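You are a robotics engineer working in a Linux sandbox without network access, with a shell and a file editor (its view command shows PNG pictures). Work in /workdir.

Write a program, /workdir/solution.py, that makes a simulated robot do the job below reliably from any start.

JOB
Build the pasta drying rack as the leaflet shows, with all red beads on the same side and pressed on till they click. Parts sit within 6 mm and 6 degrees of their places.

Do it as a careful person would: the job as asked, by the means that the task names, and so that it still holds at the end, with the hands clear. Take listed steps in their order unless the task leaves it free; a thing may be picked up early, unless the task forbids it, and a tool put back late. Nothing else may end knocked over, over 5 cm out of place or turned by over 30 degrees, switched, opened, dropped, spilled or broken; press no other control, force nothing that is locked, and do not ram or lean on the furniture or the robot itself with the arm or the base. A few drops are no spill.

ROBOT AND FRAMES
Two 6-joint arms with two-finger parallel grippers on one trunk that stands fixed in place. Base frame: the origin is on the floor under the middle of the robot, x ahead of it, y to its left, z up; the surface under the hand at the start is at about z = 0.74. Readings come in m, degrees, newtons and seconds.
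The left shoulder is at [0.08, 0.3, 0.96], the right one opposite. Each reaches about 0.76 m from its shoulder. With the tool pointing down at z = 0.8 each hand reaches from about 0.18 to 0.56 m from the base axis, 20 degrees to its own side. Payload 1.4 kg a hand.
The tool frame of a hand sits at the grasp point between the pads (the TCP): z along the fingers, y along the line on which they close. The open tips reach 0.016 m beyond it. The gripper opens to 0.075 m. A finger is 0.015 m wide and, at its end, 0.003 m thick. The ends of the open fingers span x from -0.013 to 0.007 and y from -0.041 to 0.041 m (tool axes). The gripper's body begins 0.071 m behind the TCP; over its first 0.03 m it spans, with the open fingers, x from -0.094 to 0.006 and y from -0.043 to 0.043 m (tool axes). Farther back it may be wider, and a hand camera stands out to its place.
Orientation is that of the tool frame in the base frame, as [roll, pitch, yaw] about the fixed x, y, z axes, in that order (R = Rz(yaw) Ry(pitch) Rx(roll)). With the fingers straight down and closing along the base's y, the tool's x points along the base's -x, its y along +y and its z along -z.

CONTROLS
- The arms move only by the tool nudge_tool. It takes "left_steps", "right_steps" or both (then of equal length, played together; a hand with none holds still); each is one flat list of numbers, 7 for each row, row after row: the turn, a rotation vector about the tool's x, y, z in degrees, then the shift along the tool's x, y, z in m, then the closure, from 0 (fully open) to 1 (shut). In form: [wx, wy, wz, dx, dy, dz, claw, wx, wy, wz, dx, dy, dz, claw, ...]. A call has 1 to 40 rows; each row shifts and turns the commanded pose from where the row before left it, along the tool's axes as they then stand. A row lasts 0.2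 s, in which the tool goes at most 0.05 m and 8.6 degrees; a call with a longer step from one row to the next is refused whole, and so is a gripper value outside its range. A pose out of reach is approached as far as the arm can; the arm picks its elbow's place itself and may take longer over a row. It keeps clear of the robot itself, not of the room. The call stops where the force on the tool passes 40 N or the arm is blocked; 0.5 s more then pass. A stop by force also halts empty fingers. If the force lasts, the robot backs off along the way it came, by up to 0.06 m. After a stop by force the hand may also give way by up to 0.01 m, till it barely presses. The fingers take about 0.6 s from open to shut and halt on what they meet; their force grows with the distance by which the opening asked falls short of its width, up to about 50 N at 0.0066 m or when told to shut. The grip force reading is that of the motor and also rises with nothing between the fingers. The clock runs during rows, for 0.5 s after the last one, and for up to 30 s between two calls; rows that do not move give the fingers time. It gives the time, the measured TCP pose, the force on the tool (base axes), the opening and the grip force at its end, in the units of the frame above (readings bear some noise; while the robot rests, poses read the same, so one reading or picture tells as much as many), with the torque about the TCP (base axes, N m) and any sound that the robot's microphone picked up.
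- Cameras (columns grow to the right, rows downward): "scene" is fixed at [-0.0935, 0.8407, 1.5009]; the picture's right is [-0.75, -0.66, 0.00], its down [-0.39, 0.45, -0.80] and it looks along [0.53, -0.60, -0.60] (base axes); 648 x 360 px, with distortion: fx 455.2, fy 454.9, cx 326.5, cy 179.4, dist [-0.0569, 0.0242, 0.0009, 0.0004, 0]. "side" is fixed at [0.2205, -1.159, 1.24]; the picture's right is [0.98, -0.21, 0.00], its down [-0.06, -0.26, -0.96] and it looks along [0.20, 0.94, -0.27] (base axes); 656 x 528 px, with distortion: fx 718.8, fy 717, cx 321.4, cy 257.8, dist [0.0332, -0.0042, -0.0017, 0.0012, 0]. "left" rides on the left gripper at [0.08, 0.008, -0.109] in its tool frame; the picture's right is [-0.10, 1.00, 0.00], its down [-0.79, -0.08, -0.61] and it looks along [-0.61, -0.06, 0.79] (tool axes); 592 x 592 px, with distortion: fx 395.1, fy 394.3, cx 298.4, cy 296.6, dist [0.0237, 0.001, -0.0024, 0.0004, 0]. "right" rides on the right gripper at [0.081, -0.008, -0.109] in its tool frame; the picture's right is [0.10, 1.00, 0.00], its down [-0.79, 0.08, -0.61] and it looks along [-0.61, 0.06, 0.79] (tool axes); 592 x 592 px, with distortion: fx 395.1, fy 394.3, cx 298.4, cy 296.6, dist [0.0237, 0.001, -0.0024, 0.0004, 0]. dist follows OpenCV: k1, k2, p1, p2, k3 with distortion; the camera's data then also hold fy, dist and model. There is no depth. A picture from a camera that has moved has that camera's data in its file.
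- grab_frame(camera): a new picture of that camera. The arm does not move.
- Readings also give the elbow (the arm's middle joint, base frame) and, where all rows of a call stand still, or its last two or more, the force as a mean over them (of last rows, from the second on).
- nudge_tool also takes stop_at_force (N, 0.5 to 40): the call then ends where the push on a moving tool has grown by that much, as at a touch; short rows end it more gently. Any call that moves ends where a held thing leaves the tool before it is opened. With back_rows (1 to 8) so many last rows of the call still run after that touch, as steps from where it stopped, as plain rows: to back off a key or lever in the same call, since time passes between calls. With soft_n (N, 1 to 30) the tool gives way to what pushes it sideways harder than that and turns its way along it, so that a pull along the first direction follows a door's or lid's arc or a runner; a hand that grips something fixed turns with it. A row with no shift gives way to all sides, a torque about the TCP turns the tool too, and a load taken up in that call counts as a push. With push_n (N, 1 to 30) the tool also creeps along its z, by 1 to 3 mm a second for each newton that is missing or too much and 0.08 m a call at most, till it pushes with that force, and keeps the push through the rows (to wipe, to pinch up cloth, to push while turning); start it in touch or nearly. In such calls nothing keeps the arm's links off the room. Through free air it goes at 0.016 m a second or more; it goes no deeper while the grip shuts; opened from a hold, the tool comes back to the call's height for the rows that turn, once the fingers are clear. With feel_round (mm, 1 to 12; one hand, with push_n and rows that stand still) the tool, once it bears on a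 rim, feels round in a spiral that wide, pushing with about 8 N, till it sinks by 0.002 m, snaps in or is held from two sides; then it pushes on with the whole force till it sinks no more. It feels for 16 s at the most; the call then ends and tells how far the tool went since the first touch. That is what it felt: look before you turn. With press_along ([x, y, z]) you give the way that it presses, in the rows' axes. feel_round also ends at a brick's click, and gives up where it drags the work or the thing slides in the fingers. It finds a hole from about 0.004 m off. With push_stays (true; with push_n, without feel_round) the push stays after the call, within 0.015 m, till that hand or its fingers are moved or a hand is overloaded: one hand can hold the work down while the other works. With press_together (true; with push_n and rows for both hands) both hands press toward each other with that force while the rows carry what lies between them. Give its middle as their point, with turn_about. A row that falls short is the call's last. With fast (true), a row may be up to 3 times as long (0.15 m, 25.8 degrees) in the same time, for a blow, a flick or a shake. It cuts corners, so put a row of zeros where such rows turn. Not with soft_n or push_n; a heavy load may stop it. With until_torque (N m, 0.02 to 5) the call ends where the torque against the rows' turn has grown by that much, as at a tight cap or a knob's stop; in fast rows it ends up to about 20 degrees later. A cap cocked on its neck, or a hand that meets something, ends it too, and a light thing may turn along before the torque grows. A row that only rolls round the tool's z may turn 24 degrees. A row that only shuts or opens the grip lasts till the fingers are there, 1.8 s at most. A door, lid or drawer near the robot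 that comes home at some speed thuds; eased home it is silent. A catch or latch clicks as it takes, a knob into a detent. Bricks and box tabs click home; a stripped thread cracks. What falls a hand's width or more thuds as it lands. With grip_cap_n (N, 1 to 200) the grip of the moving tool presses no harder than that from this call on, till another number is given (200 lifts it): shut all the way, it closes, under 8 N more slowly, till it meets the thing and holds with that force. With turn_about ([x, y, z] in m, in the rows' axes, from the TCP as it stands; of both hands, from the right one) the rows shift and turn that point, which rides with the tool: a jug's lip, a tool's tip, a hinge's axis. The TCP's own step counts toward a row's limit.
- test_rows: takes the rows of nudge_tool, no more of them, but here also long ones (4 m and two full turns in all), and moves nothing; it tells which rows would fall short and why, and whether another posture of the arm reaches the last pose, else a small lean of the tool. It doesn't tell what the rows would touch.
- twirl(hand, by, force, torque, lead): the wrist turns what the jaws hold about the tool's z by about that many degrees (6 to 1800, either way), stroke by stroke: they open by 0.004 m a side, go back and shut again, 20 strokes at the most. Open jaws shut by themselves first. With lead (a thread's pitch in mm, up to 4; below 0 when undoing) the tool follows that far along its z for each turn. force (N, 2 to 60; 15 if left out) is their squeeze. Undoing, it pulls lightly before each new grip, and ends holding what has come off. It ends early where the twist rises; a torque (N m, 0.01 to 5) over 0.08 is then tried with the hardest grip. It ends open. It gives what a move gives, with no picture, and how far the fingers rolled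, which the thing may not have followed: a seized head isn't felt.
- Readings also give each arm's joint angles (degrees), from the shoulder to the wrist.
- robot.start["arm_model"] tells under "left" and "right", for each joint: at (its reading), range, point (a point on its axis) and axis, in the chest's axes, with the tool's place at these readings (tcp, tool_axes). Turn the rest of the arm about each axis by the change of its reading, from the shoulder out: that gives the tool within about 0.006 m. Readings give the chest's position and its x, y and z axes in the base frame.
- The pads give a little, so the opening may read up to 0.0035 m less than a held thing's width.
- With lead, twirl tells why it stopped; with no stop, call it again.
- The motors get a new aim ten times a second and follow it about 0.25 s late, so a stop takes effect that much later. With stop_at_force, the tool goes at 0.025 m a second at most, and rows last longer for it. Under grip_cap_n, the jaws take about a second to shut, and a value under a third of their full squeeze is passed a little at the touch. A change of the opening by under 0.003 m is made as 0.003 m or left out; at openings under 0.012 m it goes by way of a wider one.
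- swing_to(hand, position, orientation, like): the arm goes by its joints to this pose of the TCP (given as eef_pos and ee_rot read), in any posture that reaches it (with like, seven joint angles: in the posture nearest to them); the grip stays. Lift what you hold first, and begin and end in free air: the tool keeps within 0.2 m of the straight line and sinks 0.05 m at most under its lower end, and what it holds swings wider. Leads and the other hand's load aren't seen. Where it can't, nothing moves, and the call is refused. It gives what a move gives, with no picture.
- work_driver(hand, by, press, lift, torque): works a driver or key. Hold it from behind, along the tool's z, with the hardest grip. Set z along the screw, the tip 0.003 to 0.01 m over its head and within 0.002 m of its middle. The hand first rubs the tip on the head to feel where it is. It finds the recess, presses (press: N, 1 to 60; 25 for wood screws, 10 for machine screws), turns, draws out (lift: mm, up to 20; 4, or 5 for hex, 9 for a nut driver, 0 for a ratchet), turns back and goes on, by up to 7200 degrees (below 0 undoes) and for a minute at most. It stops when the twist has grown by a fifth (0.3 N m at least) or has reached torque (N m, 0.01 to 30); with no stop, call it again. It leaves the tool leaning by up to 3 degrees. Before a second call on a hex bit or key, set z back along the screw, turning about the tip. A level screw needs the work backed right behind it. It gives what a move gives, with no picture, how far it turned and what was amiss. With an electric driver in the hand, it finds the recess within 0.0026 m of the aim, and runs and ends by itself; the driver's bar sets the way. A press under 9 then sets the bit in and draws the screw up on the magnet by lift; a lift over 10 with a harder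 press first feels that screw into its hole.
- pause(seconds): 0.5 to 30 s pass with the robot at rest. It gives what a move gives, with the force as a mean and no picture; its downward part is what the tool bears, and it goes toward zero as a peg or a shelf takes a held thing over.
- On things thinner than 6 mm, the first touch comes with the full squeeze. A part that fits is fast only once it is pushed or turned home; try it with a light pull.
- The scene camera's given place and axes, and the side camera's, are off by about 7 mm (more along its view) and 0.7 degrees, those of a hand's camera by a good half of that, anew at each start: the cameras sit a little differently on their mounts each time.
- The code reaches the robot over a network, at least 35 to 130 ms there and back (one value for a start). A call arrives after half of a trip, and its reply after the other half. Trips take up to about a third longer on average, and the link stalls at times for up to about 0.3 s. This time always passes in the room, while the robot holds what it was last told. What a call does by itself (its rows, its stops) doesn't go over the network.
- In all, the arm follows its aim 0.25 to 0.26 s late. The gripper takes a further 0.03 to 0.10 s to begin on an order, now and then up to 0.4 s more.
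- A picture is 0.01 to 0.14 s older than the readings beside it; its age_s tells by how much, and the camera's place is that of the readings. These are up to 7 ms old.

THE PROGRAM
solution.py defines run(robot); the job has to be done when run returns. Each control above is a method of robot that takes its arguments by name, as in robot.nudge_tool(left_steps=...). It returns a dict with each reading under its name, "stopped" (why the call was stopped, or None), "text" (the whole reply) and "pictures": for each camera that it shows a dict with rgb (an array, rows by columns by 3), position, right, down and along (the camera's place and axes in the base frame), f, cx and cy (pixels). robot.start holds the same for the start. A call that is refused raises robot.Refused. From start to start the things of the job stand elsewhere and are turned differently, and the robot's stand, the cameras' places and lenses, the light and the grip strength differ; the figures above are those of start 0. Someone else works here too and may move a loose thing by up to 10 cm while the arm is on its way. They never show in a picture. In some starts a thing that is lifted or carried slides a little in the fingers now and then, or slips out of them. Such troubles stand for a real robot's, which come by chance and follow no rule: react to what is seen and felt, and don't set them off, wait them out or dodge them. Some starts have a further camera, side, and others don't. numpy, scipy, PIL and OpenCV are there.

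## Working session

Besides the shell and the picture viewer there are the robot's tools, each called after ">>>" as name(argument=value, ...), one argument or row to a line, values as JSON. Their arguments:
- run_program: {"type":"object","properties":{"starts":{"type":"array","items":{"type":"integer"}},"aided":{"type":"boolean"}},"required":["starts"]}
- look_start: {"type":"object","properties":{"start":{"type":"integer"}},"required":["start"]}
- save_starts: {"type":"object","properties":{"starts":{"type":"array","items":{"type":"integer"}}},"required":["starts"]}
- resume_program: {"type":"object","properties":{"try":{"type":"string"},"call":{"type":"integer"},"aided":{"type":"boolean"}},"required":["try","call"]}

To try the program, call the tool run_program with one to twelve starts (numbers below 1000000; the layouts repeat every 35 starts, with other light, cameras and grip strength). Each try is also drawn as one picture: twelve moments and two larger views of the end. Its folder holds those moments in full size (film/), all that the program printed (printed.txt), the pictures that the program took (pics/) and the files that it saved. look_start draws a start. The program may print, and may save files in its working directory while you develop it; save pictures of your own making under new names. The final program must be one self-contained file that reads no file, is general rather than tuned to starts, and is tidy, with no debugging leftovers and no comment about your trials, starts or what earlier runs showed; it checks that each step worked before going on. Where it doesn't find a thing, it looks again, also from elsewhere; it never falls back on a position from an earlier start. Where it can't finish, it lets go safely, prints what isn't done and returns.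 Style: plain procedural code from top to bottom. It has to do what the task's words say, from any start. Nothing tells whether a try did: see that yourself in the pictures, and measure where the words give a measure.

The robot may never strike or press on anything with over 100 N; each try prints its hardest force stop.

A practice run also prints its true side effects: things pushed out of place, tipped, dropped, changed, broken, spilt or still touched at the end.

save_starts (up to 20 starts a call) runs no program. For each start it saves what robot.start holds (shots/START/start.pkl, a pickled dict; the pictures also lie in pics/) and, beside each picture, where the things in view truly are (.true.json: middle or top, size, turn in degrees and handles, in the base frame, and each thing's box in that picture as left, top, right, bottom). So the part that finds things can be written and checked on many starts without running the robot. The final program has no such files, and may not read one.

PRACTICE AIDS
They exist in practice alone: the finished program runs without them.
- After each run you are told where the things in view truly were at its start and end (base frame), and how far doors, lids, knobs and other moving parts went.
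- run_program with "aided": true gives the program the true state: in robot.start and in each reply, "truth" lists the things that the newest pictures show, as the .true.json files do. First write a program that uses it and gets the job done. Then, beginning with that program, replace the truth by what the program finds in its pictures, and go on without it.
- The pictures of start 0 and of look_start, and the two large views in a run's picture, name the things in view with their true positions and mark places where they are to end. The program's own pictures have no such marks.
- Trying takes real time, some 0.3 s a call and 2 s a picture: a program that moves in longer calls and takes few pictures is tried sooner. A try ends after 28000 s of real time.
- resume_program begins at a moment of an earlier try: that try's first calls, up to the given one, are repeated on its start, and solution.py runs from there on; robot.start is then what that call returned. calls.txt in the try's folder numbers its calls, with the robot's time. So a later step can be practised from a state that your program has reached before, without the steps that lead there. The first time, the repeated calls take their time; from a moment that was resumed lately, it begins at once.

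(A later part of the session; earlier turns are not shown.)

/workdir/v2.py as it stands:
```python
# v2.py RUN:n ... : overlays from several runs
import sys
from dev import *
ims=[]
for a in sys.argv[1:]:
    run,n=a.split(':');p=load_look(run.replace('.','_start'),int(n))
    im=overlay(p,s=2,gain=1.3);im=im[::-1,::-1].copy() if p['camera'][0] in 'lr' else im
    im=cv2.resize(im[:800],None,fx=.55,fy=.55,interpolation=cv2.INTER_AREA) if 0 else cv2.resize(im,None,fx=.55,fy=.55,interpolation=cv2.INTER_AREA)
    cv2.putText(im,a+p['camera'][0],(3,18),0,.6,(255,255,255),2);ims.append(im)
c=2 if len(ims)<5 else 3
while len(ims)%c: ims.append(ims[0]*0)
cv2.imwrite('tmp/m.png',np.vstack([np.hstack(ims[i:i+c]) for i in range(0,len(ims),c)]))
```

View /workdir/tmp/m.png

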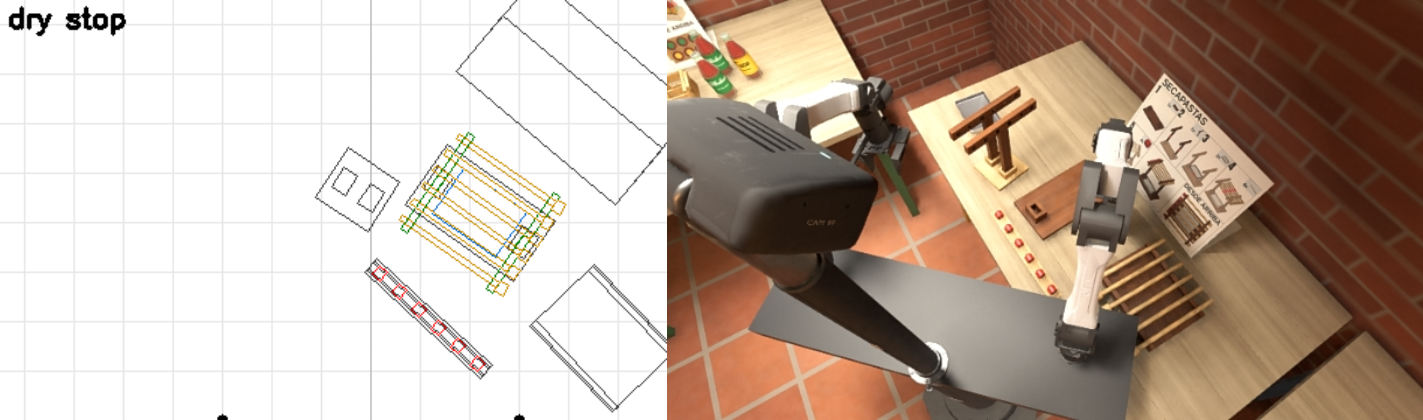

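>>> run_program(
  starts=[0,7,43,48,49,54,66,63,1,5,6,12],
  aided=true,
)

```text
start 0: the program ran to its end; ended at 2053 s after 913 calls; force stops 0; side effects: none; picture: runs/039_start0/film.png
truly, at the start (base frame, m): pasta rack foot middle [0.599, 0.105, 0.766], turned -130.0 degrees; flour tray middle [0.583, 0.586, 0.749], turned 146.0 degrees; rack upright middle [0.574, 0.376, 0.867], turned -98.0 degrees; rack upright middle [0.565, 0.313, 0.867], turned -98.0 degrees; drying rod middle [0.467, -0.11, 0.763], turned -99.0 degrees; drying rod middle [0.461, -0.15, 0.763], turned -99.0 degrees; drying rod middle [0.455, -0.189, 0.763], turned -99.0 degrees; drying rod middle [0.449, -0.229, 0.763], turned -99.0 degrees; drying rod middle [0.443, -0.268, 0.763], turned -99.0 degrees; drying rod middle [0.437, -0.308, 0.763], turned -99.0 degrees; end bead middle [0.408, 0.251, 0.757], turned 174.0 degrees; end bead middle [0.402, 0.197, 0.757], turned 174.0 degrees; end bead middle [0.396, 0.143, 0.757], turned 174.0 degrees; end bead middle [0.391, 0.09, 0.757], turned 174.0 degrees; end bead middle [0.385, 0.036, 0.757], turned 174.0 degrees; end bead middle [0.381, -0.018, 0.757], turned -6.0 degrees
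truly, at the end (base frame, m): pasta rack foot middle [0.59, 0.076, 0.766], turned -97.0 degrees; flour tray middle [0.592, 0.078, 0.767], turned 83.0 degrees; rack upright middle [0.577, -0.028, 0.873], turned -97.0 degrees; rack upright middle [0.604, 0.18, 0.873], turned -97.0 degrees; drying rod middle [0.689, 0.06, 0.972], turned -8.0 degrees; drying rod middle [0.65, 0.065, 0.972], turned -8.0 degrees; drying rod middle [0.61, 0.069, 0.972], turned -8.0 degrees; drying rod middle [0.57, 0.075, 0.972], turned -7.0 degrees; drying rod middle [0.531, 0.08, 0.972], turned -7.0 degrees; drying rod middle [0.491, 0.086, 0.972], turned -8.0 degrees; end bead middle [0.587, 0.202, 0.972], turned 173.0 degrees; end bead middle [0.667, 0.193, 0.972], turned 172.0 degrees; end bead middle [0.706, 0.188, 0.972], turned 172.0 degrees; end bead middle [0.508, 0.214, 0.972], turned 172.0 degrees; end bead middle [0.627, 0.196, 0.972], turned 172.0 degrees; end bead middle [0.547, 0.207, 0.972], turned 173.0 degrees

start 7: the program ran to its end; ended at 2084 s after 963 calls; force stops 0; side effects: none; picture: runs/039_start7/film.png
truly, at the start (base frame, m): pasta rack foot middle [0.602, 0.061, 0.766], turned -176.0 degrees; flour tray middle [0.524, 0.589, 0.749], turned -14.0 degrees; rack upright middle [0.57, 0.392, 0.867], turned -72.0 degrees; rack upright middle [0.59, 0.331, 0.867], turned -72.0 degrees; drying rod middle [0.531, -0.117, 0.763], turned -112.0 degrees; drying rod middle [0.516, -0.154, 0.763], turned -112.0 degrees; drying rod middle [0.5, -0.191, 0.763], turned -112.0 degrees; drying rod middle [0.485, -0.228, 0.763], turned -112.0 degrees; drying rod middle [0.47, -0.265, 0.763], turned -112.0 degrees; drying rod middle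 [0.455, -0.302, 0.763], turned -112.0 degrees; end bead middle [0.378, 0.304, 0.757], turned -177.0 degrees; end bead middle [0.382, 0.251, 0.757], turned -177.0 degrees; end bead middle [0.386, 0.197, 0.757], turned -177.0 degrees; end bead middle [0.389, 0.143, 0.757], turned -177.0 degrees; end bead middle [0.393, 0.089, 0.757], turned -177.0 degrees; end bead middle [0.398, 0.035, 0.757], turned 4.0 degrees
truly, at the end (base frame, m): pasta rack foot middle [0.608, 0.094, 0.766], turned -97.0 degrees; flour tray middle [0.606, 0.095, 0.767], turned -97.0 degrees; rack upright middle [0.621, 0.197, 0.873], turned -97.0 degrees; rack upright middle [0.595, -0.009, 0.873], turned -98.0 degrees; drying rod middle [0.707, 0.078, 0.972], turned -7.0 degrees; drying rod middle [0.667, 0.083, 0.972], turned -7.0 degrees; drying rod middle [0.628, 0.089, 0.972], turned -7.0 degrees; drying rod middle [0.588, 0.095, 0.972], turned -7.0 degrees; drying rod middle [0.548, 0.096, 0.972], turned -7.0 degrees; drying rod middle [0.509, 0.105, 0.972], turned -7.0 degrees; end bead middle [0.564, 0.224, 0.972], turned 173.0 degrees; end bead middle [0.644, 0.216, 0.972], turned 173.0 degrees; end bead middle [0.723, 0.205, 0.972], turned 173.0 degrees; end bead middle [0.525, 0.233, 0.972], turned 173.0 degrees; end bead middle [0.603, 0.222, 0.972], turned 173.0 degrees; end bead middle [0.683, 0.21, 0.972], turned 173.0 degrees

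start 43: the program ran to its end; ended at 1582 s after 717 calls; force stops 0; side effects: none; picture: runs/039_start43/film.png
truly, at the start (base frame, m): pasta rack foot middle [0.666, 0.017, 0.766], turned -81.0 degrees; flour tray middle [0.555, 0.446, 0.749], turned -178.0 degrees; rack upright middle [0.635, 0.293, 0.867], turned -84.0 degrees; rack upright middle [0.642, 0.229, 0.867], turned -84.0 degrees; drying rod middle [0.534, -0.212, 0.763], turned -78.0 degrees; drying rod middle [0.543, -0.251, 0.763], turned -78.0 degrees; drying rod middle [0.552, -0.29, 0.763], turned -78.0 degrees; drying rod middle [0.56, -0.329, 0.763], turned -78.0 degrees; drying rod middle [0.569, -0.368, 0.763], turned -78.0 degrees; drying rod middle [0.577, -0.408, 0.763], turned -78.0 degrees; end bead middle [0.464, 0.155, 0.757], turned -172.0 degrees; end bead middle [0.472, 0.101, 0.757], turned -172.0 degrees; end bead middle [0.48, 0.048, 0.757], turned -172.0 degrees; end bead middle [0.488, -0.005, 0.757], turned -172.0 degrees; end bead middle [0.496, -0.059, 0.757], turned -172.0 degrees; end bead middle [0.505, -0.112, 0.757], turned 9.0 degrees
truly, at the end (base frame, m): pasta rack foot middle [0.662, 0.023, 0.766], turned -87.0 degrees; flour tray middle [0.661, 0.025, 0.767], turned 94.0 degrees; rack upright middle [0.656, 0.127, 0.873], turned -88.0 degrees; rack upright middle [0.668, -0.082, 0.873], turned -88.0 degrees; drying rod middle [0.762, 0.02, 0.972], turned -177.0 degrees; drying rod middle [0.722, 0.022, 0.972], turned -177.0 degrees; drying rod middle [0.682, 0.016, 0.972], turned -177.0 degrees; drying rod middle [0.603, 0.016, 0.972], turned 3.0 degrees; drying rod middle [0.643, 0.012, 0.972], turned 3.0 degrees;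 drying rod middle [0.562, 0.016, 0.972], turned 3.0 degrees; end bead middle [0.464, 0.155, 0.758], turned -172.0 degrees; end bead middle [0.471, 0.101, 0.757], turned -172.0 degrees; end bead middle [0.479, 0.048, 0.757], turned -172.0 degrees; end bead middle [0.487, -0.005, 0.757], turned -172.0 degrees; end bead middle [0.495, -0.059, 0.757], turned -172.0 degrees; end bead middle [0.505, -0.112, 0.757], turned 9.0 degrees

start 48: the program ran to its end; ended at 333 s after 170 calls; force stops 0; side effects: none; picture: runs/039_start48/film.png
truly, at the start (base frame, m): pasta rack foot middle [0.606, 0.101, 0.766], turned -179.0 degrees; flour tray middle [0.636, 0.557, 0.749], turned 2.0 degrees; rack upright middle [0.566, 0.39, 0.867], turned -65.0 degrees; rack upright middle [0.592, 0.332, 0.867], turned -65.0 degrees; drying rod middle [0.539, -0.144, 0.763], turned -92.0 degrees; drying rod middle [0.538, -0.184, 0.763], turned -92.0 degrees; drying rod middle [0.536, -0.224, 0.763], turned -92.0 degrees; drying rod middle [0.535, -0.264, 0.763], turned -92.0 degrees; drying rod middle [0.534, -0.303, 0.763], turned -92.0 degrees; drying rod middle [0.532, -0.343, 0.763], turned -92.0 degrees; end bead middle [0.392, 0.337, 0.757], turned -178.0 degrees; end bead middle [0.394, 0.283, 0.757], turned -178.0 degrees; end bead middle [0.396, 0.229, 0.757], turned -178.0 degrees; end bead middle [0.399, 0.175, 0.757], turned -178.0 degrees; end bead middle [0.401, 0.121, 0.757], turned -178.0 degrees; end bead middle [0.404, 0.067, 0.757], turned 3.0 degrees
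truly, at the end (base frame, m): pasta rack foot middle [0.599, 0.069, 0.766], turned -98.0 degrees; flour tray middle [0.636, 0.557, 0.749], turned 2.0 degrees; rack upright middle [0.613, 0.173, 0.873], turned -98.0 degrees; rack upright middle [0.585, -0.035, 0.873], turned -98.0 degrees; drying rod middle [0.539, -0.144, 0.763], turned -92.0 degrees; drying rod middle [0.538, -0.184, 0.763], turned -92.0 degrees; drying rod middle [0.536, -0.224, 0.763], turned -92.0 degrees; drying rod middle [0.535, -0.264, 0.763], turned -92.0 degrees; drying rod middle [0.534, -0.303, 0.763], turned -92.0 degrees; drying rod middle [0.532, -0.343, 0.763], turned -92.0 degrees; end bead middle [0.392, 0.337, 0.757], turned -178.0 degrees; end bead middle [0.394, 0.283, 0.757], turned -178.0 degrees; end bead middle [0.396, 0.229, 0.757], turned -178.0 degrees; end bead middle [0.399, 0.175, 0.757], turned -178.0 degrees; end bead middle [0.401, 0.121, 0.757], turned -178.0 degrees; end bead middle [0.404, 0.067, 0.757], turned 3.0 degrees

start 49: the program ran to its end; ended at 1532 s after 703 calls; force stops 0; side effects: none; picture: runs/039_start49/film.png
truly, at the start (base frame, m): pasta rack foot middle [0.588, -0.001, 0.766], turned -85.0 degrees; flour tray middle [0.51, 0.439, 0.749], turned 106.0 degrees; rack upright middle [0.617, 0.28, 0.867], turned -110.0 degrees; rack upright middle [0.595, 0.22, 0.867], turned -110.0 degrees; drying rod middle [0.502, -0.196, 0.763], turned -102.0 degrees; drying rod middle [0.494, -0.235, 0.763], turned -102.0 degrees; drying rod middle [0.485, -0.274, 0.763], turned -102.0 degrees; drying rod middle [0.477, -0.313, 0.763], turned -102.0 degrees; drying rod middle [0.469, -0.353, 0.763], turned -102.0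 degrees; drying rod middle [0.461, -0.392, 0.763], turned -102.0 degrees; end bead middle [0.425, 0.244, 0.757], turned 171.0 degrees; end bead middle [0.417, 0.19, 0.757], turned 171.0 degrees; end bead middle [0.41, 0.137, 0.757], turned 171.0 degrees; end bead middle [0.402, 0.083, 0.757], turned 171.0 degrees; end bead middle [0.395, 0.03, 0.757], turned 171.0 degrees; end bead middle [0.388, -0.024, 0.757], turned -8.0 degrees
truly, at the end (base frame, m): pasta rack foot middle [0.588, 0.007, 0.766], turned -97.0 degrees; flour tray middle [0.588, 0.006, 0.767], turned 83.0 degrees; rack upright middle [0.575, -0.097, 0.873], turned -98.0 degrees; rack upright middle [0.601, 0.11, 0.873], turned -98.0 degrees; drying rod middle [0.687, -0.011, 0.972], turned -8.0 degrees; drying rod middle [0.647, -0.007, 0.972], turned -8.0 degrees; drying rod middle [0.606, -0.005, 0.972], turned -7.0 degrees; drying rod middle [0.568, 0.007, 0.972], turned -7.0 degrees; drying rod middle [0.528, 0.012, 0.972], turned -7.0 degrees; drying rod middle [0.489, 0.018, 0.972], turned -8.0 degrees; end bead middle [0.425, 0.244, 0.757], turned 172.0 degrees; end bead middle [0.664, 0.12, 0.972], turned 172.0 degrees; end bead middle [0.704, 0.116, 0.972], turned 172.0 degrees; end bead middle [0.402, 0.083, 0.757], turned 172.0 degrees; end bead middle [0.395, 0.03, 0.757], turned 172.0 degrees; end bead middle [0.388, -0.024, 0.757], turned -8.0 degrees

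start 54: the program ran to its end; ended at 1599 s after 776 calls; force stops 0; side effects: none; picture: runs/039_start54/film.png
truly, at the start (base frame, m): pasta rack foot middle [0.587, -0.001, 0.766], turned 173.0 degrees; flour tray middle [0.521, 0.509, 0.749], turned 87.0 degrees; rack upright middle [0.573, 0.36, 0.867], turned -89.0 degrees; rack upright middle [0.574, 0.296, 0.867], turned -89.0 degrees; drying rod middle [0.573, -0.199, 0.763], turned -79.0 degrees; drying rod middle [0.58, -0.239, 0.763], turned -79.0 degrees; drying rod middle [0.587, -0.278, 0.763], turned -79.0 degrees; drying rod middle [0.595, -0.317, 0.763], turned -79.0 degrees; drying rod middle [0.602, -0.357, 0.763], turned -79.0 degrees; drying rod middle [0.61, -0.396, 0.763], turned -79.0 degrees; end bead middle [0.37, 0.202, 0.757], turned 176.0 degrees; end bead middle [0.367, 0.148, 0.757], turned 176.0 degrees; end bead middle [0.364, 0.094, 0.757], turned 176.0 degrees; end bead middle [0.361, 0.041, 0.757], turned 176.0 degrees; end bead middle [0.358, -0.013, 0.757], turned 176.0 degrees; end bead middle [0.357, -0.067, 0.757], turned -3.0 degrees
truly, at the end (base frame, m): pasta rack foot middle [0.592, 0.023, 0.766], turned -102.0 degrees; flour tray middle [0.592, 0.025, 0.767], turned 77.0 degrees; rack upright middle [0.57, -0.079, 0.873], turned -103.0 degrees; rack upright middle [0.615, 0.125, 0.873], turned -103.0 degrees; drying rod middle [0.689, -0.004, 0.972], turned -12.0 degrees; drying rod middle [0.65, 0.005, 0.972], turned -13.0 degrees; drying rod middle [0.61, 0.012, 0.972], turned -13.0 degrees; drying rod middle [0.569, 0.012, 0.972], turned -12.0 degrees; drying rod middle [0.532, 0.027, 0.972], turned -12.0 degrees; drying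 rod middle [0.495, 0.042, 0.972], turned -12.0 degrees; end bead middle [0.639, 0.138, 0.972], turned 167.0 degrees; end bead middle [0.717, 0.121, 0.972], turned 168.0 degrees; end bead middle [0.678, 0.13, 0.972], turned 167.0 degrees; end bead middle [0.361, 0.041, 0.757], turned 176.0 degrees; end bead middle [0.358, -0.013, 0.757], turned 176.0 degrees; end bead middle [0.356, -0.067, 0.757], turned -3.0 degrees

start 66: the program ran to its end; ended at 1888 s after 892 calls; force stops 0; side effects: none; picture: runs/039_start66/film.png
truly, at the start (base frame, m): pasta rack foot middle [0.628, -0.017, 0.766], turned -96.0 degrees; flour tray middle [0.728, 0.496, 0.749], turned 70.0 degrees; rack upright middle [0.628, 0.274, 0.867], turned -77.0 degrees; rack upright middle [0.642, 0.211, 0.867], turned -77.0 degrees; drying rod middle [0.566, -0.249, 0.763], turned -81.0 degrees; drying rod middle [0.572, -0.289, 0.763], turned -81.0 degrees; drying rod middle [0.579, -0.328, 0.763], turned -81.0 degrees; drying rod middle [0.585, -0.368, 0.763], turned -81.0 degrees; drying rod middle [0.591, -0.407, 0.763], turned -81.0 degrees; drying rod middle [0.597, -0.447, 0.763], turned -81.0 degrees; end bead middle [0.475, 0.134, 0.757], turned 178.0 degrees; end bead middle [0.473, 0.08, 0.757], turned 178.0 degrees; end bead middle [0.472, 0.026, 0.757], turned 178.0 degrees; end bead middle [0.471, -0.028, 0.757], turned 178.0 degrees; end bead middle [0.47, -0.082, 0.757], turned 178.0 degrees; end bead middle [0.47, -0.136, 0.757], turned -1.0 degrees
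truly, at the end (base frame, m): pasta rack foot middle [0.637, -0.018, 0.766], turned -92.0 degrees; flour tray middle [0.635, -0.015, 0.767], turned -91.0 degrees; rack upright middle [0.64, 0.087, 0.873], turned -91.0 degrees; rack upright middle [0.633, -0.122, 0.873], turned -92.0 degrees; drying rod middle [0.737, -0.023, 0.972], turned -2.0 degrees; drying rod middle [0.697, -0.022, 0.972], turned -2.0 degrees; drying rod middle [0.657, -0.021, 0.972], turned -2.0 degrees; drying rod middle [0.617, -0.019, 0.972], turned -1.0 degrees; drying rod middle [0.576, -0.022, 0.972], turned -2.0 degrees; drying rod middle [0.537, -0.017, 0.972], turned -2.0 degrees; end bead middle [0.741, 0.105, 0.972], turned 178.0 degrees; end bead middle [0.701, 0.107, 0.972], turned 178.0 degrees; end bead middle [0.472, 0.026, 0.757], turned 179.0 degrees; end bead middle [0.62, 0.109, 0.972], turned 178.0 degrees; end bead middle [0.661, 0.108, 0.972], turned 178.0 degrees; end bead middle [0.579, 0.107, 0.972], turned 178.0 degrees

start 63: the program ran to its end; ended at 1512 s after 704 calls; force stops 0; side effects: none; picture: runs/039_start63/film.png
truly, at the start (base frame, m): pasta rack foot middle [0.526, 0.094, 0.766], turned 110.0 degrees; flour tray middle [0.428, 0.504, 0.749], turned -158.0 degrees; rack upright middle [0.529, 0.363, 0.867], turned -92.0 degrees; rack upright middle [0.527, 0.3, 0.867], turned -92.0 degrees; drying rod middle [0.418, -0.123, 0.763], turned -80.0 degrees; drying rod middle [0.425, -0.162, 0.763], turned -80.0 degrees; drying rod middle [0.433, -0.201, 0.763], turned -80.0 degrees; drying rod middle [0.44, -0.241, 0.763], turned -80.0 degrees; drying rod middle [0.447, -0.28, 0.763], turned -80.0 degrees; drying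 rod middle [0.454, -0.319, 0.763], turned -80.0 degrees; end bead middle [0.354, 0.319, 0.757], turned 172.0 degrees; end bead middle [0.347, 0.265, 0.757], turned 172.0 degrees; end bead middle [0.339, 0.212, 0.757], turned 172.0 degrees; end bead middle [0.332, 0.158, 0.757], turned 172.0 degrees; end bead middle [0.324, 0.105, 0.757], turned 172.0 degrees; end bead middle [0.318, 0.051, 0.757], turned -7.0 degrees
truly, at the end (base frame, m): pasta rack foot middle [0.54, 0.104, 0.766], turned 91.0 degrees; flour tray middle [0.54, 0.105, 0.767], turned 91.0 degrees; rack upright middle [0.542, 0.001, 0.873], turned -89.0 degrees; rack upright middle [0.539, 0.209, 0.873], turned -89.0 degrees; drying rod middle [0.641, 0.081, 0.972], turned 1.0 degrees; drying rod middle [0.44, 0.103, 0.972], turned 1.0 degrees; drying rod middle [0.481, 0.103, 0.972], turned 1.0 degrees; drying rod middle [0.561, 0.102, 0.972], turned 1.0 degrees; drying rod middle [0.521, 0.102, 0.972], turned 1.0 degrees; drying rod middle [0.601, 0.098, 0.972], turned 1.0 degrees; end bead middle [0.353, 0.319, 0.757], turned 172.0 degrees; end bead middle [0.346, 0.265, 0.757], turned 172.0 degrees; end bead middle [0.339, 0.213, 0.758], turned 174.0 degrees; end bead middle [0.331, 0.158, 0.757], turned 172.0 degrees; end bead middle [0.324, 0.105, 0.757], turned 172.0 degrees; end bead middle [0.317, 0.051, 0.757], turned 172.0 degrees

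start 1: the program ran to its end; ended at 1973 s after 959 calls; force stops 0; side effects: none; picture: runs/039_start1/film.png
truly, at the start (base frame, m): pasta rack foot middle [0.58, -0.013, 0.766], turned 87.0 degrees; flour tray middle [0.499, 0.494, 0.749], turned -41.0 degrees; rack upright middle [0.514, 0.3, 0.867], turned -103.0 degrees; rack upright middle [0.5, 0.238, 0.867], turned -103.0 degrees; drying rod middle [0.549, -0.216, 0.763], turned -102.0 degrees; drying rod middle [0.54, -0.255, 0.763], turned -102.0 degrees; drying rod middle [0.532, -0.294, 0.763], turned -102.0 degrees; drying rod middle [0.523, -0.333, 0.763], turned -102.0 degrees; drying rod middle [0.515, -0.372, 0.763], turned -102.0 degrees; drying rod middle [0.507, -0.411, 0.763], turned -102.0 degrees; end bead middle [0.403, 0.133, 0.757], turned 171.0 degrees; end bead middle [0.395, 0.08, 0.757], turned 171.0 degrees; end bead middle [0.386, 0.026, 0.757], turned 171.0 degrees; end bead middle [0.378, -0.027, 0.757], turned 171.0 degrees; end bead middle [0.37, -0.08, 0.757], turned 171.0 degrees; end bead middle [0.363, -0.134, 0.757], turned -8.0 degrees
truly, at the end (base frame, m): pasta rack foot middle [0.582, 0.014, 0.766], turned 81.0 degrees; flour tray middle [0.579, 0.018, 0.767], turned -99.0 degrees; rack upright middle [0.565, -0.089, 0.873], turned -99.0 degrees; rack upright middle [0.599, 0.118, 0.873], turned -98.0 degrees; drying rod middle [0.68, -0.004, 0.972], turned -9.0 degrees; drying rod middle [0.641, 0.003, 0.972], turned -9.0 degrees; drying rod middle [0.601, 0.008, 0.972], turned -9.0 degrees; drying rod middle [0.562, 0.015, 0.972], turned -9.0 degrees; drying rod middle [0.522, 0.02, 0.972], turned -9.0 degrees; drying rod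 middle [0.482, 0.025, 0.972], turned -9.0 degrees; end bead middle [0.7, 0.122, 0.972], turned 171.0 degrees; end bead middle [0.622, 0.135, 0.972], turned 171.0 degrees; end bead middle [0.542, 0.147, 0.972], turned 171.0 degrees; end bead middle [0.661, 0.13, 0.972], turned 171.0 degrees; end bead middle [0.582, 0.142, 0.972], turned 171.0 degrees; end bead middle [0.503, 0.152, 0.972], turned 171.0 degrees

start 5: the program ran to its end; ended at 1623 s after 724 calls; force stops 0; side effects: none; picture: runs/039_start5/film.png
truly, at the start (base frame, m): pasta rack foot middle [0.573, 0.106, 0.766], turned -63.0 degrees; flour tray middle [0.622, 0.549, 0.749], turned 2.0 degrees; rack upright middle [0.523, 0.394, 0.867], turned -83.0 degrees; rack upright middle [0.532, 0.331, 0.867], turned -83.0 degrees; drying rod middle [0.552, -0.126, 0.763], turned -106.0 degrees; drying rod middle [0.541, -0.164, 0.763], turned -106.0 degrees; drying rod middle [0.53, -0.203, 0.763], turned -106.0 degrees; drying rod middle [0.518, -0.241, 0.763], turned -106.0 degrees; drying rod middle [0.507, -0.28, 0.763], turned -106.0 degrees; drying rod middle [0.496, -0.318, 0.763], turned -106.0 degrees; end bead middle [0.402, 0.255, 0.757], turned 177.0 degrees; end bead middle [0.399, 0.201, 0.757], turned 177.0 degrees; end bead middle [0.396, 0.147, 0.757], turned 177.0 degrees; end bead middle [0.393, 0.093, 0.757], turned 177.0 degrees; end bead middle [0.391, 0.039, 0.757], turned 177.0 degrees; end bead middle [0.389, -0.014, 0.757], turned -2.0 degrees
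truly, at the end (base frame, m): pasta rack foot middle [0.599, 0.111, 0.766], turned -89.0 degrees; flour tray middle [0.598, 0.113, 0.767], turned -89.0 degrees; rack upright middle [0.601, 0.006, 0.873], turned -90.0 degrees; rack upright middle [0.597, 0.214, 0.873], turned -89.0 degrees; drying rod middle [0.699, 0.107, 0.972], turned 1.0 degrees; drying rod middle [0.659, 0.104, 0.972], turned 1.0 degrees; drying rod middle [0.619, 0.1, 0.972], turned 1.0 degrees; drying rod middle [0.579, 0.105, 0.972], turned 1.0 degrees; drying rod middle [0.539, 0.106, 0.972], turned 1.0 degrees; drying rod middle [0.499, 0.105, 0.972], turned 1.0 degrees; end bead middle [0.403, 0.255, 0.757], turned -2.0 degrees; end bead middle [0.697, 0.236, 0.972], turned -179.0 degrees; end bead middle [0.398, 0.147, 0.757], turned -3.0 degrees; end bead middle [0.395, 0.093, 0.757], turned -3.0 degrees; end bead middle [0.657, 0.232, 0.972], turned -179.0 degrees; end bead middle [0.389, -0.015, 0.757], turned -3.0 degrees

start 6: the program ran to its end; ended at 1300 s after 590 calls; force stops 0; side effects: none; picture: runs/039_start6/film.png
truly, at the start (base frame, m): pasta rack foot middle [0.543, 0.044, 0.766], turned -108.0 degrees; flour tray middle [0.467, 0.555, 0.749], turned 11.0 degrees; rack upright middle [0.549, 0.332, 0.867], turned -90.0 degrees; rack upright middle [0.549, 0.268, 0.867], turned -90.0 degrees; drying rod middle [0.403, -0.175, 0.763], turned -74.0 degrees; drying rod middle [0.414, -0.213, 0.763], turned -74.0 degrees; drying rod middle [0.424, -0.252, 0.763], turned -74.0 degrees; drying rod middle [0.435, -0.29, 0.763], turned -74.0 degrees; drying rod middle [0.446, -0.329, 0.763], turned -74.0 degrees; drying rod middle [0.457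, -0.367, 0.763], turned -74.0 degrees; end bead middle [0.331, 0.19, 0.757], turned -179.0 degrees; end bead middle [0.332, 0.136, 0.757], turned -179.0 degrees; end bead middle [0.334, 0.082, 0.757], turned -179.0 degrees; end bead middle [0.336, 0.028, 0.757], turned -179.0 degrees; end bead middle [0.338, -0.026, 0.757], turned -179.0 degrees; end bead middle [0.34, -0.08, 0.757], turned 2.0 degrees
truly, at the end (base frame, m): pasta rack foot middle [0.56, 0.046, 0.766], turned -99.0 degrees; flour tray middle [0.561, 0.051, 0.767], turned -99.0 degrees; rack upright middle [0.544, -0.057, 0.873], turned -98.0 degrees; rack upright middle [0.577, 0.151, 0.873], turned -99.0 degrees; drying rod middle [0.403, -0.175, 0.763], turned -74.0 degrees; drying rod middle [0.497, 0.006, 0.968], turned -13.0 degrees; drying rod middle [0.54, 0.046, 0.972], turned -9.0 degrees; drying rod middle [0.58, 0.04, 0.972], turned -9.0 degrees; drying rod middle [0.619, 0.034, 0.972], turned -9.0 degrees; drying rod middle [0.659, 0.028, 0.972], turned -9.0 degrees; end bead middle [0.331, 0.19, 0.757], turned -179.0 degrees; end bead middle [0.332, 0.136, 0.757], turned -179.0 degrees; end bead middle [0.334, 0.082, 0.757], turned -179.0 degrees; end bead middle [0.336, 0.028, 0.757], turned -179.0 degrees; end bead middle [0.338, -0.026, 0.757], turned -179.0 degrees; end bead middle [0.34, -0.08, 0.757], turned 2.0 degrees
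The right hand is not clear: a place is out of reach.

start 12: the program ran to its end; ended at 1821 s after 891 calls; force stops 0; side effects: none; picture: runs/039_start12/film.png
truly, at the start (base frame, m): pasta rack foot middle [0.477, -0.072, 0.766], turned -97.0 degrees; flour tray middle [0.405, 0.401, 0.749], turned -34.0 degrees; rack upright middle [0.481, 0.217, 0.867], turned -80.0 degrees; rack upright middle [0.493, 0.154, 0.867], turned -80.0 degrees; drying rod middle [0.429, -0.289, 0.763], turned -84.0 degrees; drying rod middle [0.433, -0.329, 0.763], turned -84.0 degrees; drying rod middle [0.438, -0.368, 0.763], turned -84.0 degrees; drying rod middle [0.442, -0.408, 0.763], turned -84.0 degrees; drying rod middle [0.446, -0.448, 0.763], turned -84.0 degrees; drying rod middle [0.451, -0.488, 0.763], turned -84.0 degrees; end bead middle [0.294, 0.171, 0.757], turned -177.0 degrees; end bead middle [0.298, 0.118, 0.757], turned -177.0 degrees; end bead middle [0.301, 0.064, 0.757], turned -177.0 degrees; end bead middle [0.305, 0.01, 0.757], turned -177.0 degrees; end bead middle [0.309, -0.044, 0.757], turned -177.0 degrees; end bead middle [0.313, -0.098, 0.757], turned 4.0 degrees
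truly, at the end (base frame, m): pasta rack foot middle [0.505, -0.059, 0.766], turned -100.0 degrees; flour tray middle [0.506, -0.057, 0.767], turned -99.0 degrees; rack upright middle [0.523, 0.044, 0.873], turned -100.0 degrees; rack upright middle [0.488, -0.162, 0.873], turned -100.0 degrees; drying rod middle [0.406, -0.044, 0.972], turned -10.0 degrees; drying rod middle [0.485, -0.058, 0.972], turned -10.0 degrees; drying rod middle [0.525, -0.066, 0.972], turned -10.0 degrees; drying rod middle [0.446, -0.051, 0.972], turned -9.0 degrees; drying rod middle [0.564, -0.075, 0.972], turned -10.0 degrees; drying rod middle [0.603, -0.082, 0.972], turned -10.0 degrees; end bead middle [0.625, 0.044, 0.972], turned 170.0 degrees; end bead middle [0.586, 0.052, 0.972], turned 170.0 degrees; end bead middle [0.547, 0.061, 0.972], turned 170.0 degrees; end bead middle [0.507, 0.068, 0.972], turned 170.0 degrees; end bead middle [0.467, 0.076, 0.972], turned 171.0 degrees; end bead middle [0.428, 0.083, 0.972], turned 170.0 degrees
```

```bash
cd /workdir; cp -r src src_039; for d in runs/039_*; do echo "== $d"; grep -E "TROUBLE|FAILED|DROPPED|Error" $d/out.txt | cut -c1-170; grep " press " $d/out.txt | awk '{printf "%s:%s/%s/%s ",$1,$3,$4,$5}'; echo; done
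```

```text
== runs/039_start0
675:True/24/13 723:True/21/12 767:True/15/9 809:True/15/9 856:True/24/8 899:True/18/7 
== runs/039_start1
689 TROUBLE the fingers missed the rod 4
735 TROUBLE the bead 1 is not seen where it should be
954 TROUBLE no arm can do it from there
955 TROUBLE no arm can do it from there
649:True/24/12 720:True/21/12 788:True/27/13 838:True/12/9 889:True/18/10 944:True/27/9 
== runs/039_start12
624 TROUBLE the bead 0 does not sit at the crossbar
617:True/24/12 667:True/15/7 723:True/12/11 777:True/18/12 830:True/15/11 878:True/15/6 
== runs/039_start43
706 TROUBLE no arm can do it from there
707 TROUBLE no arm can do it from there
708 TROUBLE no arm can do it from there
709 TROUBLE no arm can do it from there
710 TROUBLE no arm can do it from there
710 FAILED no arm can do it from there ['attempt', 'attempt', 'fit_bead', 'cap_rod', 'head_grip', 'choose']

== runs/039_start48
143 TROUBLE the tray is not seen where it should be
161 TROUBLE the tray is not seen where it should be
167 TROUBLE no arm can do it from there
167 TROUBLE no arm can do it from there
167 TROUBLE no arm can do it from there
167 FAILED no arm can do it from there ['attempt', 'attempt', 'place_tray', 'take_tray', 'bring_tray_near', 'draw', 'choose']

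== runs/039_start49
691 TROUBLE the bead 1 does not sit at the crossbar
693 TROUBLE the bead 1 does not sit at the crossbar
695 TROUBLE the bead 1 does not sit at the crossbar
697 TROUBLE the bead 1 does not sit at the crossbar
699 TROUBLE the bead 1 does not sit at the crossbar
699 FAILED the bead 1 does not sit at the crossbar ['attempt', 'attempt', 'fit_bead']
632:True/27/11 684:True/15/10 
== runs/039_start5
417 TROUBLE the upright 1 is not seen where it should be
712 TROUBLE the bead 4 does not sit at the crossbar
714 TROUBLE the bead 4 does not sit at the crossbar
716 TROUBLE the bead 4 does not sit at the crossbar
718 TROUBLE the bead 4 does not sit at the crossbar
720 TROUBLE the bead 4 does not sit at the crossbar
720 FAILED the bead 4 does not sit at the crossbar ['attempt', 'attempt', 'fit_bead']
663:True/18/14 705:True/12/12 
== runs/039_start54
160 TROUBLE the tray is off the middle
658 TROUBLE the upright 0 is not seen where it should be
764 TROUBLE the bead 0 does not sit at the crossbar
766 TROUBLE the bead 0 does not sit at the crossbar
768 TROUBLE the bead 0 does not sit at the crossbar
770 TROUBLE the bead 0 does not sit at the crossbar
772 TROUBLE the bead 0 does not sit at the crossbar
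772 FAILED the bead 0 does not sit at the crossbar ['attempt', 'attempt', 'fit_bead']
651:True/18/13 703:True/15/14 757:True/27/13 
== runs/039_start6
583 TROUBLE the rod 4 is not seen where it should be
584 TROUBLE a place is out of reach
585 TROUBLE a place is out of reach
586 TROUBLE a place is out of reach
587 TROUBLE a place is out of reach
587 FAILED a place is out of reach ['attempt', 'attempt', 'recover', 'free_hand', 'withdraw', 'slide']

== runs/039_start63
669 TROUBLE the rod 5 is not seen where it should be
676 TROUBLE the rod 5 is not seen where it should be
683 TROUBLE the rod 5 is not seen where it should be
690 TROUBLE the rod 5 is not seen where it should be
697 TROUBLE the rod 5 is not seen where it should be
697 FAILED the rod 5 is not seen where it should be ['attempt', 'attempt', 'fit_bead', 'cap_rod', 'approach', 'watch']

== runs/039_start66
880 TROUBLE the bead 5 does not sit at the crossbar
882 TROUBLE the bead 5 does not sit at the crossbar
884 TROUBLE the bead 5 does not sit at the crossbar
886 TROUBLE the bead 5 does not sit at the crossbar
888 TROUBLE the bead 5 does not sit at the crossbar
888 FAILED the bead 5 does not sit at the crossbar ['attempt', 'attempt', 'fit_bead']
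674:True/21/17 727:True/12/18 777:True/15/13 822:True/15/12 873:True/15/14 
== runs/039_start7
517 TROUBLE the rod 1 is not seen where it should be
680:True/21/19 732:True/18/10 784:True/21/12 841:True/18/12 895:True/21/7 949:True/15/6 
```

```bash
cd /workdir && for s in 49 5 54 66 12 0 7 1; do echo "== $s"; grep -E "^[0-9]+ bead " runs/039_start$s/out.txt | cut -c1-120 | head -7; done
```

```text
== 49
639 bead [-0.1  0.1  0.   0.  -0.   0. ] [-0.1  0.3 -0.6  0.4 -0.1 -0.1]
691 bead [-0.4  0.1 -0.2 -0.  -0.  -0. ] [-6.5  0.2 -0.5  1.2  0.  -0.1]
693 bead [-0.7  0.1 -0.2  0.  -0.  -0. ] [-6.2  0.2 -0.5  1.2 -0.  -0.1]
695 bead [-0.9  0.2 -0.3 -0.  -0.1 -0.1] [-6.   0.2 -0.5  1.2 -0.  -0.1]
697 bead [-1.1  0.2 -0.3 -0.  -0.1 -0.1] [-6.   0.2 -0.5  1.2 -0.  -0.1]
699 bead [-1.2  0.2 -0.3 -0.  -0.1 -0.1] [-6.   0.3 -0.5  1.2 -0.  -0.1]
== 5
670 bead [-0.4  0.1 -0.1  0.   0.  -0. ] [-2.3 -0.2 -0.5  1.5 -0.  -0. ]
712 bead [-0.3  0.1 -0.1  0.   0.   0.1] [-6.6  0.  -0.5  1.6 -0.  -0.1]
714 bead [-0.5  0.1 -0.1 -0.   0.1  0.1] [-6.8 -0.  -0.5  1.5 -0.1 -0. ]
716 bead [-0.6  0.1 -0.1 -0.   0.1  0.1] [-7.1  0.  -0.5  1.6 -0.1 -0. ]
718 bead [-0.8  0.2 -0.1 -0.   0.1  0.1] [-7.2  0.  -0.5  1.6 -0.1 -0. ]
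720 bead [-0.9  0.2 -0.1 -0.   0.1  0.1] [-7.5  0.  -0.5  1.6 -0.1 -0. ]
== 54
664 bead [-0.5  0.2 -0.1 -0.   0.   0. ] [-5.3 -0.2 -0.4 -0.  -0.   0. ]
710 bead [-0.3  0.1 -0.1 -0.  -0.   0. ] [-2.7  0.2 -0.4  1.3  0.  -0.1]
764 bead [-0.4  0.1 -0.1 -0.  -0.   0. ] [-6.5  0.6 -0.9  1.4 -0.2 -0.2]
766 bead [-0.6  0.2 -0.1 -0.   0.   0. ] [-6.3  0.6 -0.9  1.4 -0.2 -0.2]
768 bead [-0.8  0.2 -0.1 -0.   0.   0. ] [-6.2  0.7 -0.9  1.4 -0.2 -0.2]
770 bead [-0.9  0.2 -0.1 -0.   0.   0. ] [-6.1  0.7 -0.9  1.4 -0.2 -0.2]
772 bead [-1.   0.2 -0.1 -0.   0.   0.1] [-6.1  0.7 -0.9  1.4 -0.2 -0.2]
== 66
681 bead [-0.2  0.2 -0.1  0.  -0.  -0. ] [-3.4 -0.  -0.5  0.3 -0.  -0.1]
734 bead [-0.3  0.1 -0.1  0.   0.   0. ] [-4.6  0.5 -0.6  0.5 -0.1 -0.2]
784 bead [-0.1  0.1 -0.1  0.  -0.   0. ] [-4.   0.4 -0.4  0.7 -0.  -0.1]
829 bead [-0.1 -0.1 -0.   0.   0.  -0. ] [-0.7 -0.3 -0.6  0.1 -0.1  0.1]
880 bead [-0.3 -0.1 -0.1 -0.  -0.   0. ] [-7.9  0.7 -0.1  0.2  0.1 -0.1]
882 bead [-0.4 -0.1 -0.1 -0.   0.1  0.1] [-7.1  0.7 -0.2  0.2  0.1 -0.2]
884 bead [-0.5 -0.1 -0.2 -0.   0.2  0.2] [-6.6  0.7 -0.3  0.2  0.  -0.2]
== 12
624 bead [-0.3  0.2 -0.1 -0.  -0.  -0. ] [-6.4 -0.4 -0.3  0.4  0.1  0. ]
626 bead [-0.5  0.3 -0.2 -0.  -0.1 -0.1] [-5.9 -0.4 -0.3  0.5  0.   0.1]
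674 bead [-0.2  0.1 -0.   0.   0.  -0. ] [-4.3 -0.3 -0.4  1.3 -0.1  0. ]
730 bead [-0.2  0.1 -0.1  0.   0.   0. ] [-2.8 -0.4 -0.4  1.3 -0.  -0. ]
784 bead [-0.3 -0.  -0.1 -0.   0.  -0. ] [-2.7 -0.2 -0.4  0.1  0.   0. ]
837 bead [-0.2  0.  -0.1 -0.   0.1 -0. ] [-1.7 -0.8 -0.4  0.3  0.   0.2]
885 bead [-0.2  0.1 -0.1 -0.   0.1 -0. ] [-2.7  0.5 -0.2  0.1  0.1 -0.2]
== 0
682 bead [-0.2  0.1 -0.1 -0.  -0.   0. ] [-2.6  0.1 -0.6  1.7 -0.  -0.1]
730 bead [-0.4  0.1 -0.1  0.   0.1 -0. ] [-1.7 -0.1 -0.5  0.6  0.  -0.1]
774 bead [-0.7  0.2 -0.2 -0.  -0.  -0. ] [-5.2  0.1 -0.4  1.7  0.1 -0.2]
816 bead [-0.5 -0.1 -0.1 -0.  -0.   0.1] [-1.  -0.6 -0.6  0.5  0.   0.2]
863 bead [-0.1  0.  -0.1  0.  -0.   0. ] [ 0.6 -0.3 -0.6  0.1 -0.   0.1]
906 bead [-0.3  0.  -0.1 -0.  -0.   0. ] [ 1.2  0.4 -0.4  0.   0.  -0.1]
== 7
687 bead [-0.2  0.1 -0.1 -0.  -0.  -0. ] [-2.5 -0.2 -0.4  0.9 -0.  -0. ]
739 bead [-0.3  0.1 -0.1  0.   0.  -0. ] [-3.2 -0.1 -0.4  1.7  0.  -0.1]
791 bead [-0.2  0.1 -0.1 -0.  -0.   0. ] [-1.2  0.3 -0.5  1.1 -0.  -0.1]
848 bead [-0.1 -0.2 -0.1  0.   0.   0. ] [ 0.6  0.6 -0.4  0.8  0.  -0. ]
902 bead [-0.3  0.1 -0.1  0.   0.1 -0.1] [-3.7  0.4 -0.4  1.6 -0.  -0.2]
956 bead [-0.3  0.1 -0.  -0.   0.1 -0. ] [-0.6 -0.5 -0.4 -0.2 -0.   0. ]
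== 1
656 bead [-0.2 -0.  -0.1  0.   0.1 -0. ] [-5.1  0.1 -0.5  1.5 -0.   0.1]
727 bead [-0.2  0.1 -0.  -0.   0.1 -0. ] [ 0.3  0.3 -0.7  0.  -0.1 -0.1]
795 bead [-0.4 -0.  -0.1  0.   0.   0. ] [-0.5  0.6 -0.6  1.3  0.  -0.1]
845 bead [ 0.1 -0.1 -0.   0.  -0.1  0.1] [ 2.7  0.  -0.4  0.1 -0.   0.1]
896 bead [-0.1 -0.  -0.  -0.   0.   0. ] [-1.  -0.1 -0.6  0.1 -0.1  0.1]
951 bead [-0.4 -0.1 -0.1 -0.   0.  -0. ] [-2.8  0.5 -0.7  0.3 -0.1 -0. ]
```

```bash
cd /workdir && awk '$1>=678 && $1<=693' runs/039_start49/out.txt | cut -c1-230; awk '$1>=700 && $1<=714' runs/039_start5/out.txt | cut -c1-230; cat tr.py
```

```text
679   pushed [ 7.3  0.2  0.  -0.1  0.1  0.1]
681   look rl bead1:0.00/0,0.80/35 d0.1/0.2 foot:0.85/430,0.86/437 d0.2/0.0 rod4:0.82/28,0.00/0 d0.4/0.0 upright0:0.76/139,0.70/123 d0.1/0.2 upright1:0.81/72,0.93/177 d0.1/0.2
681   seen [ 6.3 -0.1 -0.5 -0.1  0.3  0. ] aim [ 2.8  1.7  1.4  0.2 -0.3 -0.1]
684    >> heard: snap
684 press True 15 10 [-4.6  0.2  0.2] [5.3 2.5 0.3]
691   look rl foot:0.86/692,0.80/512 d0.2/0.0 rod4:0.87/33,0.79/28 d1.0/0.3 bead1:0.00/0,0.79/28 d0.4/0.0 upright0:0.86/327,0.72/129 d0.1/0.2 upright1:0.69/89,0.77/222 d0.1/0.1
691 bead [-0.4  0.1 -0.2 -0.  -0.  -0. ] [-6.5  0.2 -0.5  1.2  0.  -0.1]
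691 TROUBLE the bead 1 does not sit at the crossbar
691 CK trouble t=1506 cpu=208
693   look rl foot:0.86/692,0.81/524 d0.1/0.0 rod4:0.87/33,0.84/40 d0.5/0.1 bead1:0.00/0,0.84/40 d0.3/0.0 upright0:0.86/328,0.73/129 d0.0/0.0 upright1:0.67/89,0.77/222 d0.1/0.1
693 bead [-0.7  0.1 -0.2  0.  -0.  -0. ] [-6.2  0.2 -0.5  1.2 -0.  -0.1]
693 TROUBLE the bead 1 does not sit at the crossbar
693 CK trouble t=1506 cpu=209
701   pushed [ 7.6 -0.3 -0.1 -0.1  0.2  0. ]
703   look rl bead4:0.00/0,0.76/36 d0.1/0.3 foot:0.83/428,0.83/447 d0.1/0.0 rod4:0.68/29,0.00/0 d0.5/0.0 upright0:0.83/67,0.87/179 d0.1/0.1 upright1:0.74/135,0.77/123 d0.0/0.3
703   seen [ 7.8 -0.3 -0.2  0.  -0.  -0.1] aim [ 1.8  2.4  2.3  0.5 -0.  -0.1]
705    >> heard: snap
705 press True 12 12 [-4.8  0.7  0.8] [7.2 3.3 0.1]
712   look rl foot:0.78/685,0.76/552 d0.2/0.0 rod4:0.88/37,0.78/41 d0.7/0.3 bead4:0.00/0,0.78/41 d0.3/0.1 upright0:0.43/87,0.75/255 d0.0/0.7 upright1:0.81/311,0.71/103 d0.1/0.5
712 bead [-0.3  0.1 -0.1  0.   0.   0.1] [-6.6  0.  -0.5  1.6 -0.  -0.1]
712 TROUBLE the bead 4 does not sit at the crossbar
712 CK trouble t=1596 cpu=273
714   look rl foot:0.81/684,0.77/552 d0.0/0.0 rod4:0.88/37,0.78/41 d0.3/0.1 bead4:0.00/0,0.78/41 d0.2/0.1 upright0:0.56/86,0.77/255 d0.0/0.3 upright1:0.81/311,0.70/103 d0.0/0.1
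714 bead [-0.5  0.1 -0.1 -0.   0.1  0.1] [-6.8 -0.  -0.5  1.5 -0.1 -0. ]
714 TROUBLE the bead 4 does not sit at the crossbar
714 CK trouble t=1596 cpu=273
# tr.py RUN:n ... : truth of foot and uprights against the belief
import sys
from dev import *
for a in sys.argv[1:]:
    run,n=a.split(':');p=load_look(run.replace('.','_start'),int(n));s=a
    for t in p['truth']:
        k=[w for w in('foot','tray','upright','rod','bead') if w in t['name']][0]
        off={'foot':(0,0,.026),'upright':(0,0,.115),'rod':(.12,0,0)}.get(k)
        if off and (k!='rod' or t['centre'][2]>.8):
            m=min((m for m in things() if m.startswith(k)),key=lambda m:length(apply(where(m),off)-t['centre']))
            if k!='rod' or carrier(m): s+=' %s(%s y%.0f t%d)'%(k[:2],','.join('%.0f'%x for x in (t['centre']-apply(where(m),off))*1000),(t['yaw']+90*(k=='rod')-heading(where(m))+90)%180-90,t['tilt'])
    print(s)
```

```bash
cd /workdir && ls runs/039_start63 | grep -v "^ck_" | tr '\n' ' '; grep -E "STEP|home" runs/039_start63/out.txt | tail -32 | cut -c1-110; awk '$1>=655 && $1<=676' runs/039_start63/out.txt | cut -c1-200
```

```text
calls.txt film film.png looks out.txt pics printed.txt rows.pkl solution.py 0 STEP 0 survey
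15 STEP 1 set_up_foot
54 STEP 2 fit_upright -1
103 STEP 3 fit_upright 1
154 STEP 4 place_tray
196 STEP 5 fit_rod 0
298 home 0 [-3.4 -0.2 -0.5 -0.1 -0.   0.1] 0.6
298 STEP 6 fit_rod 1
361 home 1 [-5.2  0.1 -0.6 -0.  -0.1 -0.1] 1.0
368 home 1 [-3.8  0.1 -0.6 -0.1 -0.1 -0. ] 0.3
368 STEP 7 fit_rod 2
448 home 2 [-8.4  0.  -0.7 -0.2 -0.1 -0. ] 0.4
454 home 2 [-0.4 -0.1 -0.6 -0.2 -0.1 -0. ] 0.2
454 STEP 8 fit_rod 3
506 home 3 [-13.3   0.   -0.2   1.2  -0.    0. ] 0.3
513 home 3 [-1.5 -0.  -0.5 -0.1 -0.1  0. ] 0.2
513 STEP 9 fit_rod 4
577 home 4 [-16.3   0.1  -0.5   1.4  -0.   -0. ] 0.3
583 home 4 [-0.4  0.1 -0.6  0.2 -0.1 -0. ] 0.3
583 STEP 10 fit_rod 5
642 home 5 [-8.9  0.1 -0.5  0.2 -0.  -0. ] 0.6
649 home 5 [-0.9  0.3 -0.9 -0.1 -0.1 -0. ] 0.2
652 home 0 [-5.3  0.2 -0.8 -0.4 -0.1 -0. ] 0.3
652 STEP 11 fit_bead 0
655   look l strip:0.91/175 d0.2/0.0 bead2:0.84/40 d0.0/0.4
657   look l strip:0.89/201 d0.1/0.0 bead2:0.80/39 d0.0/0.2
661   look l strip:0.85/237 d0.2/0.0 bead2:0.83/36 d0.0/0.1
663   width 0.0217
665   look l bead2:0.85/36 d0.5/0.3
665 choose 2.87 5
667 choose 2.79 41
669   look r foot:0.79/609 d0.9/0.2 rod5:0.25/35 d0.8/0.1
669 TROUBLE the rod 5 is not seen where it should be
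669 CK trouble t=1456 cpu=245
673 guess foot 0.77 [0.54 0.1  0.74]
673 choose 2.87 5
674 choose 2.81 41
676   look r foot:0.80/611 d0.3/0.0 rod5:0.27/36 d0.3/0.1
676 TROUBLE the rod 5 is not seen where it should be
676 CK trouble t=1461 cpu=247
```

```bash
cd /workdir && awk '$1>=649 && $1<=652' runs/039_start63/out.txt | cut -c1-200; ls runs/039_start63/looks | sort -n | awk '$1>640 && $1<672' | tr '\n' ' '; python v2.py 039.63:649 039.63:652 039.63:669 039.63:642
```

```text
649   look l foot:0.80/647 d1.0/0.0 rod4:0.86/106 d2.7/0.1 upright1:0.78/185 d0.0/0.7
649 home 5 [-0.9  0.3 -0.9 -0.1 -0.1 -0. ] 0.2
649 choose 2.74 41
652   look l foot:0.85/582 d0.5/0.2 rod5:0.56/99 d2.2/0.1 upright1:0.90/223 d0.1/0.0
652 home 0 [-5.3  0.2 -0.8 -0.4 -0.1 -0. ] 0.3
652 CK step 10 t=1409 cpu=239
652 STEP 11 fit_bead 0
652 choose 3.03 1260
642.pkl 644.pkl 649.pkl 652.pkl 655.pkl 657.pkl 661.pkl 665.pkl 669.pkl 670.pkl 671.pkl 
```

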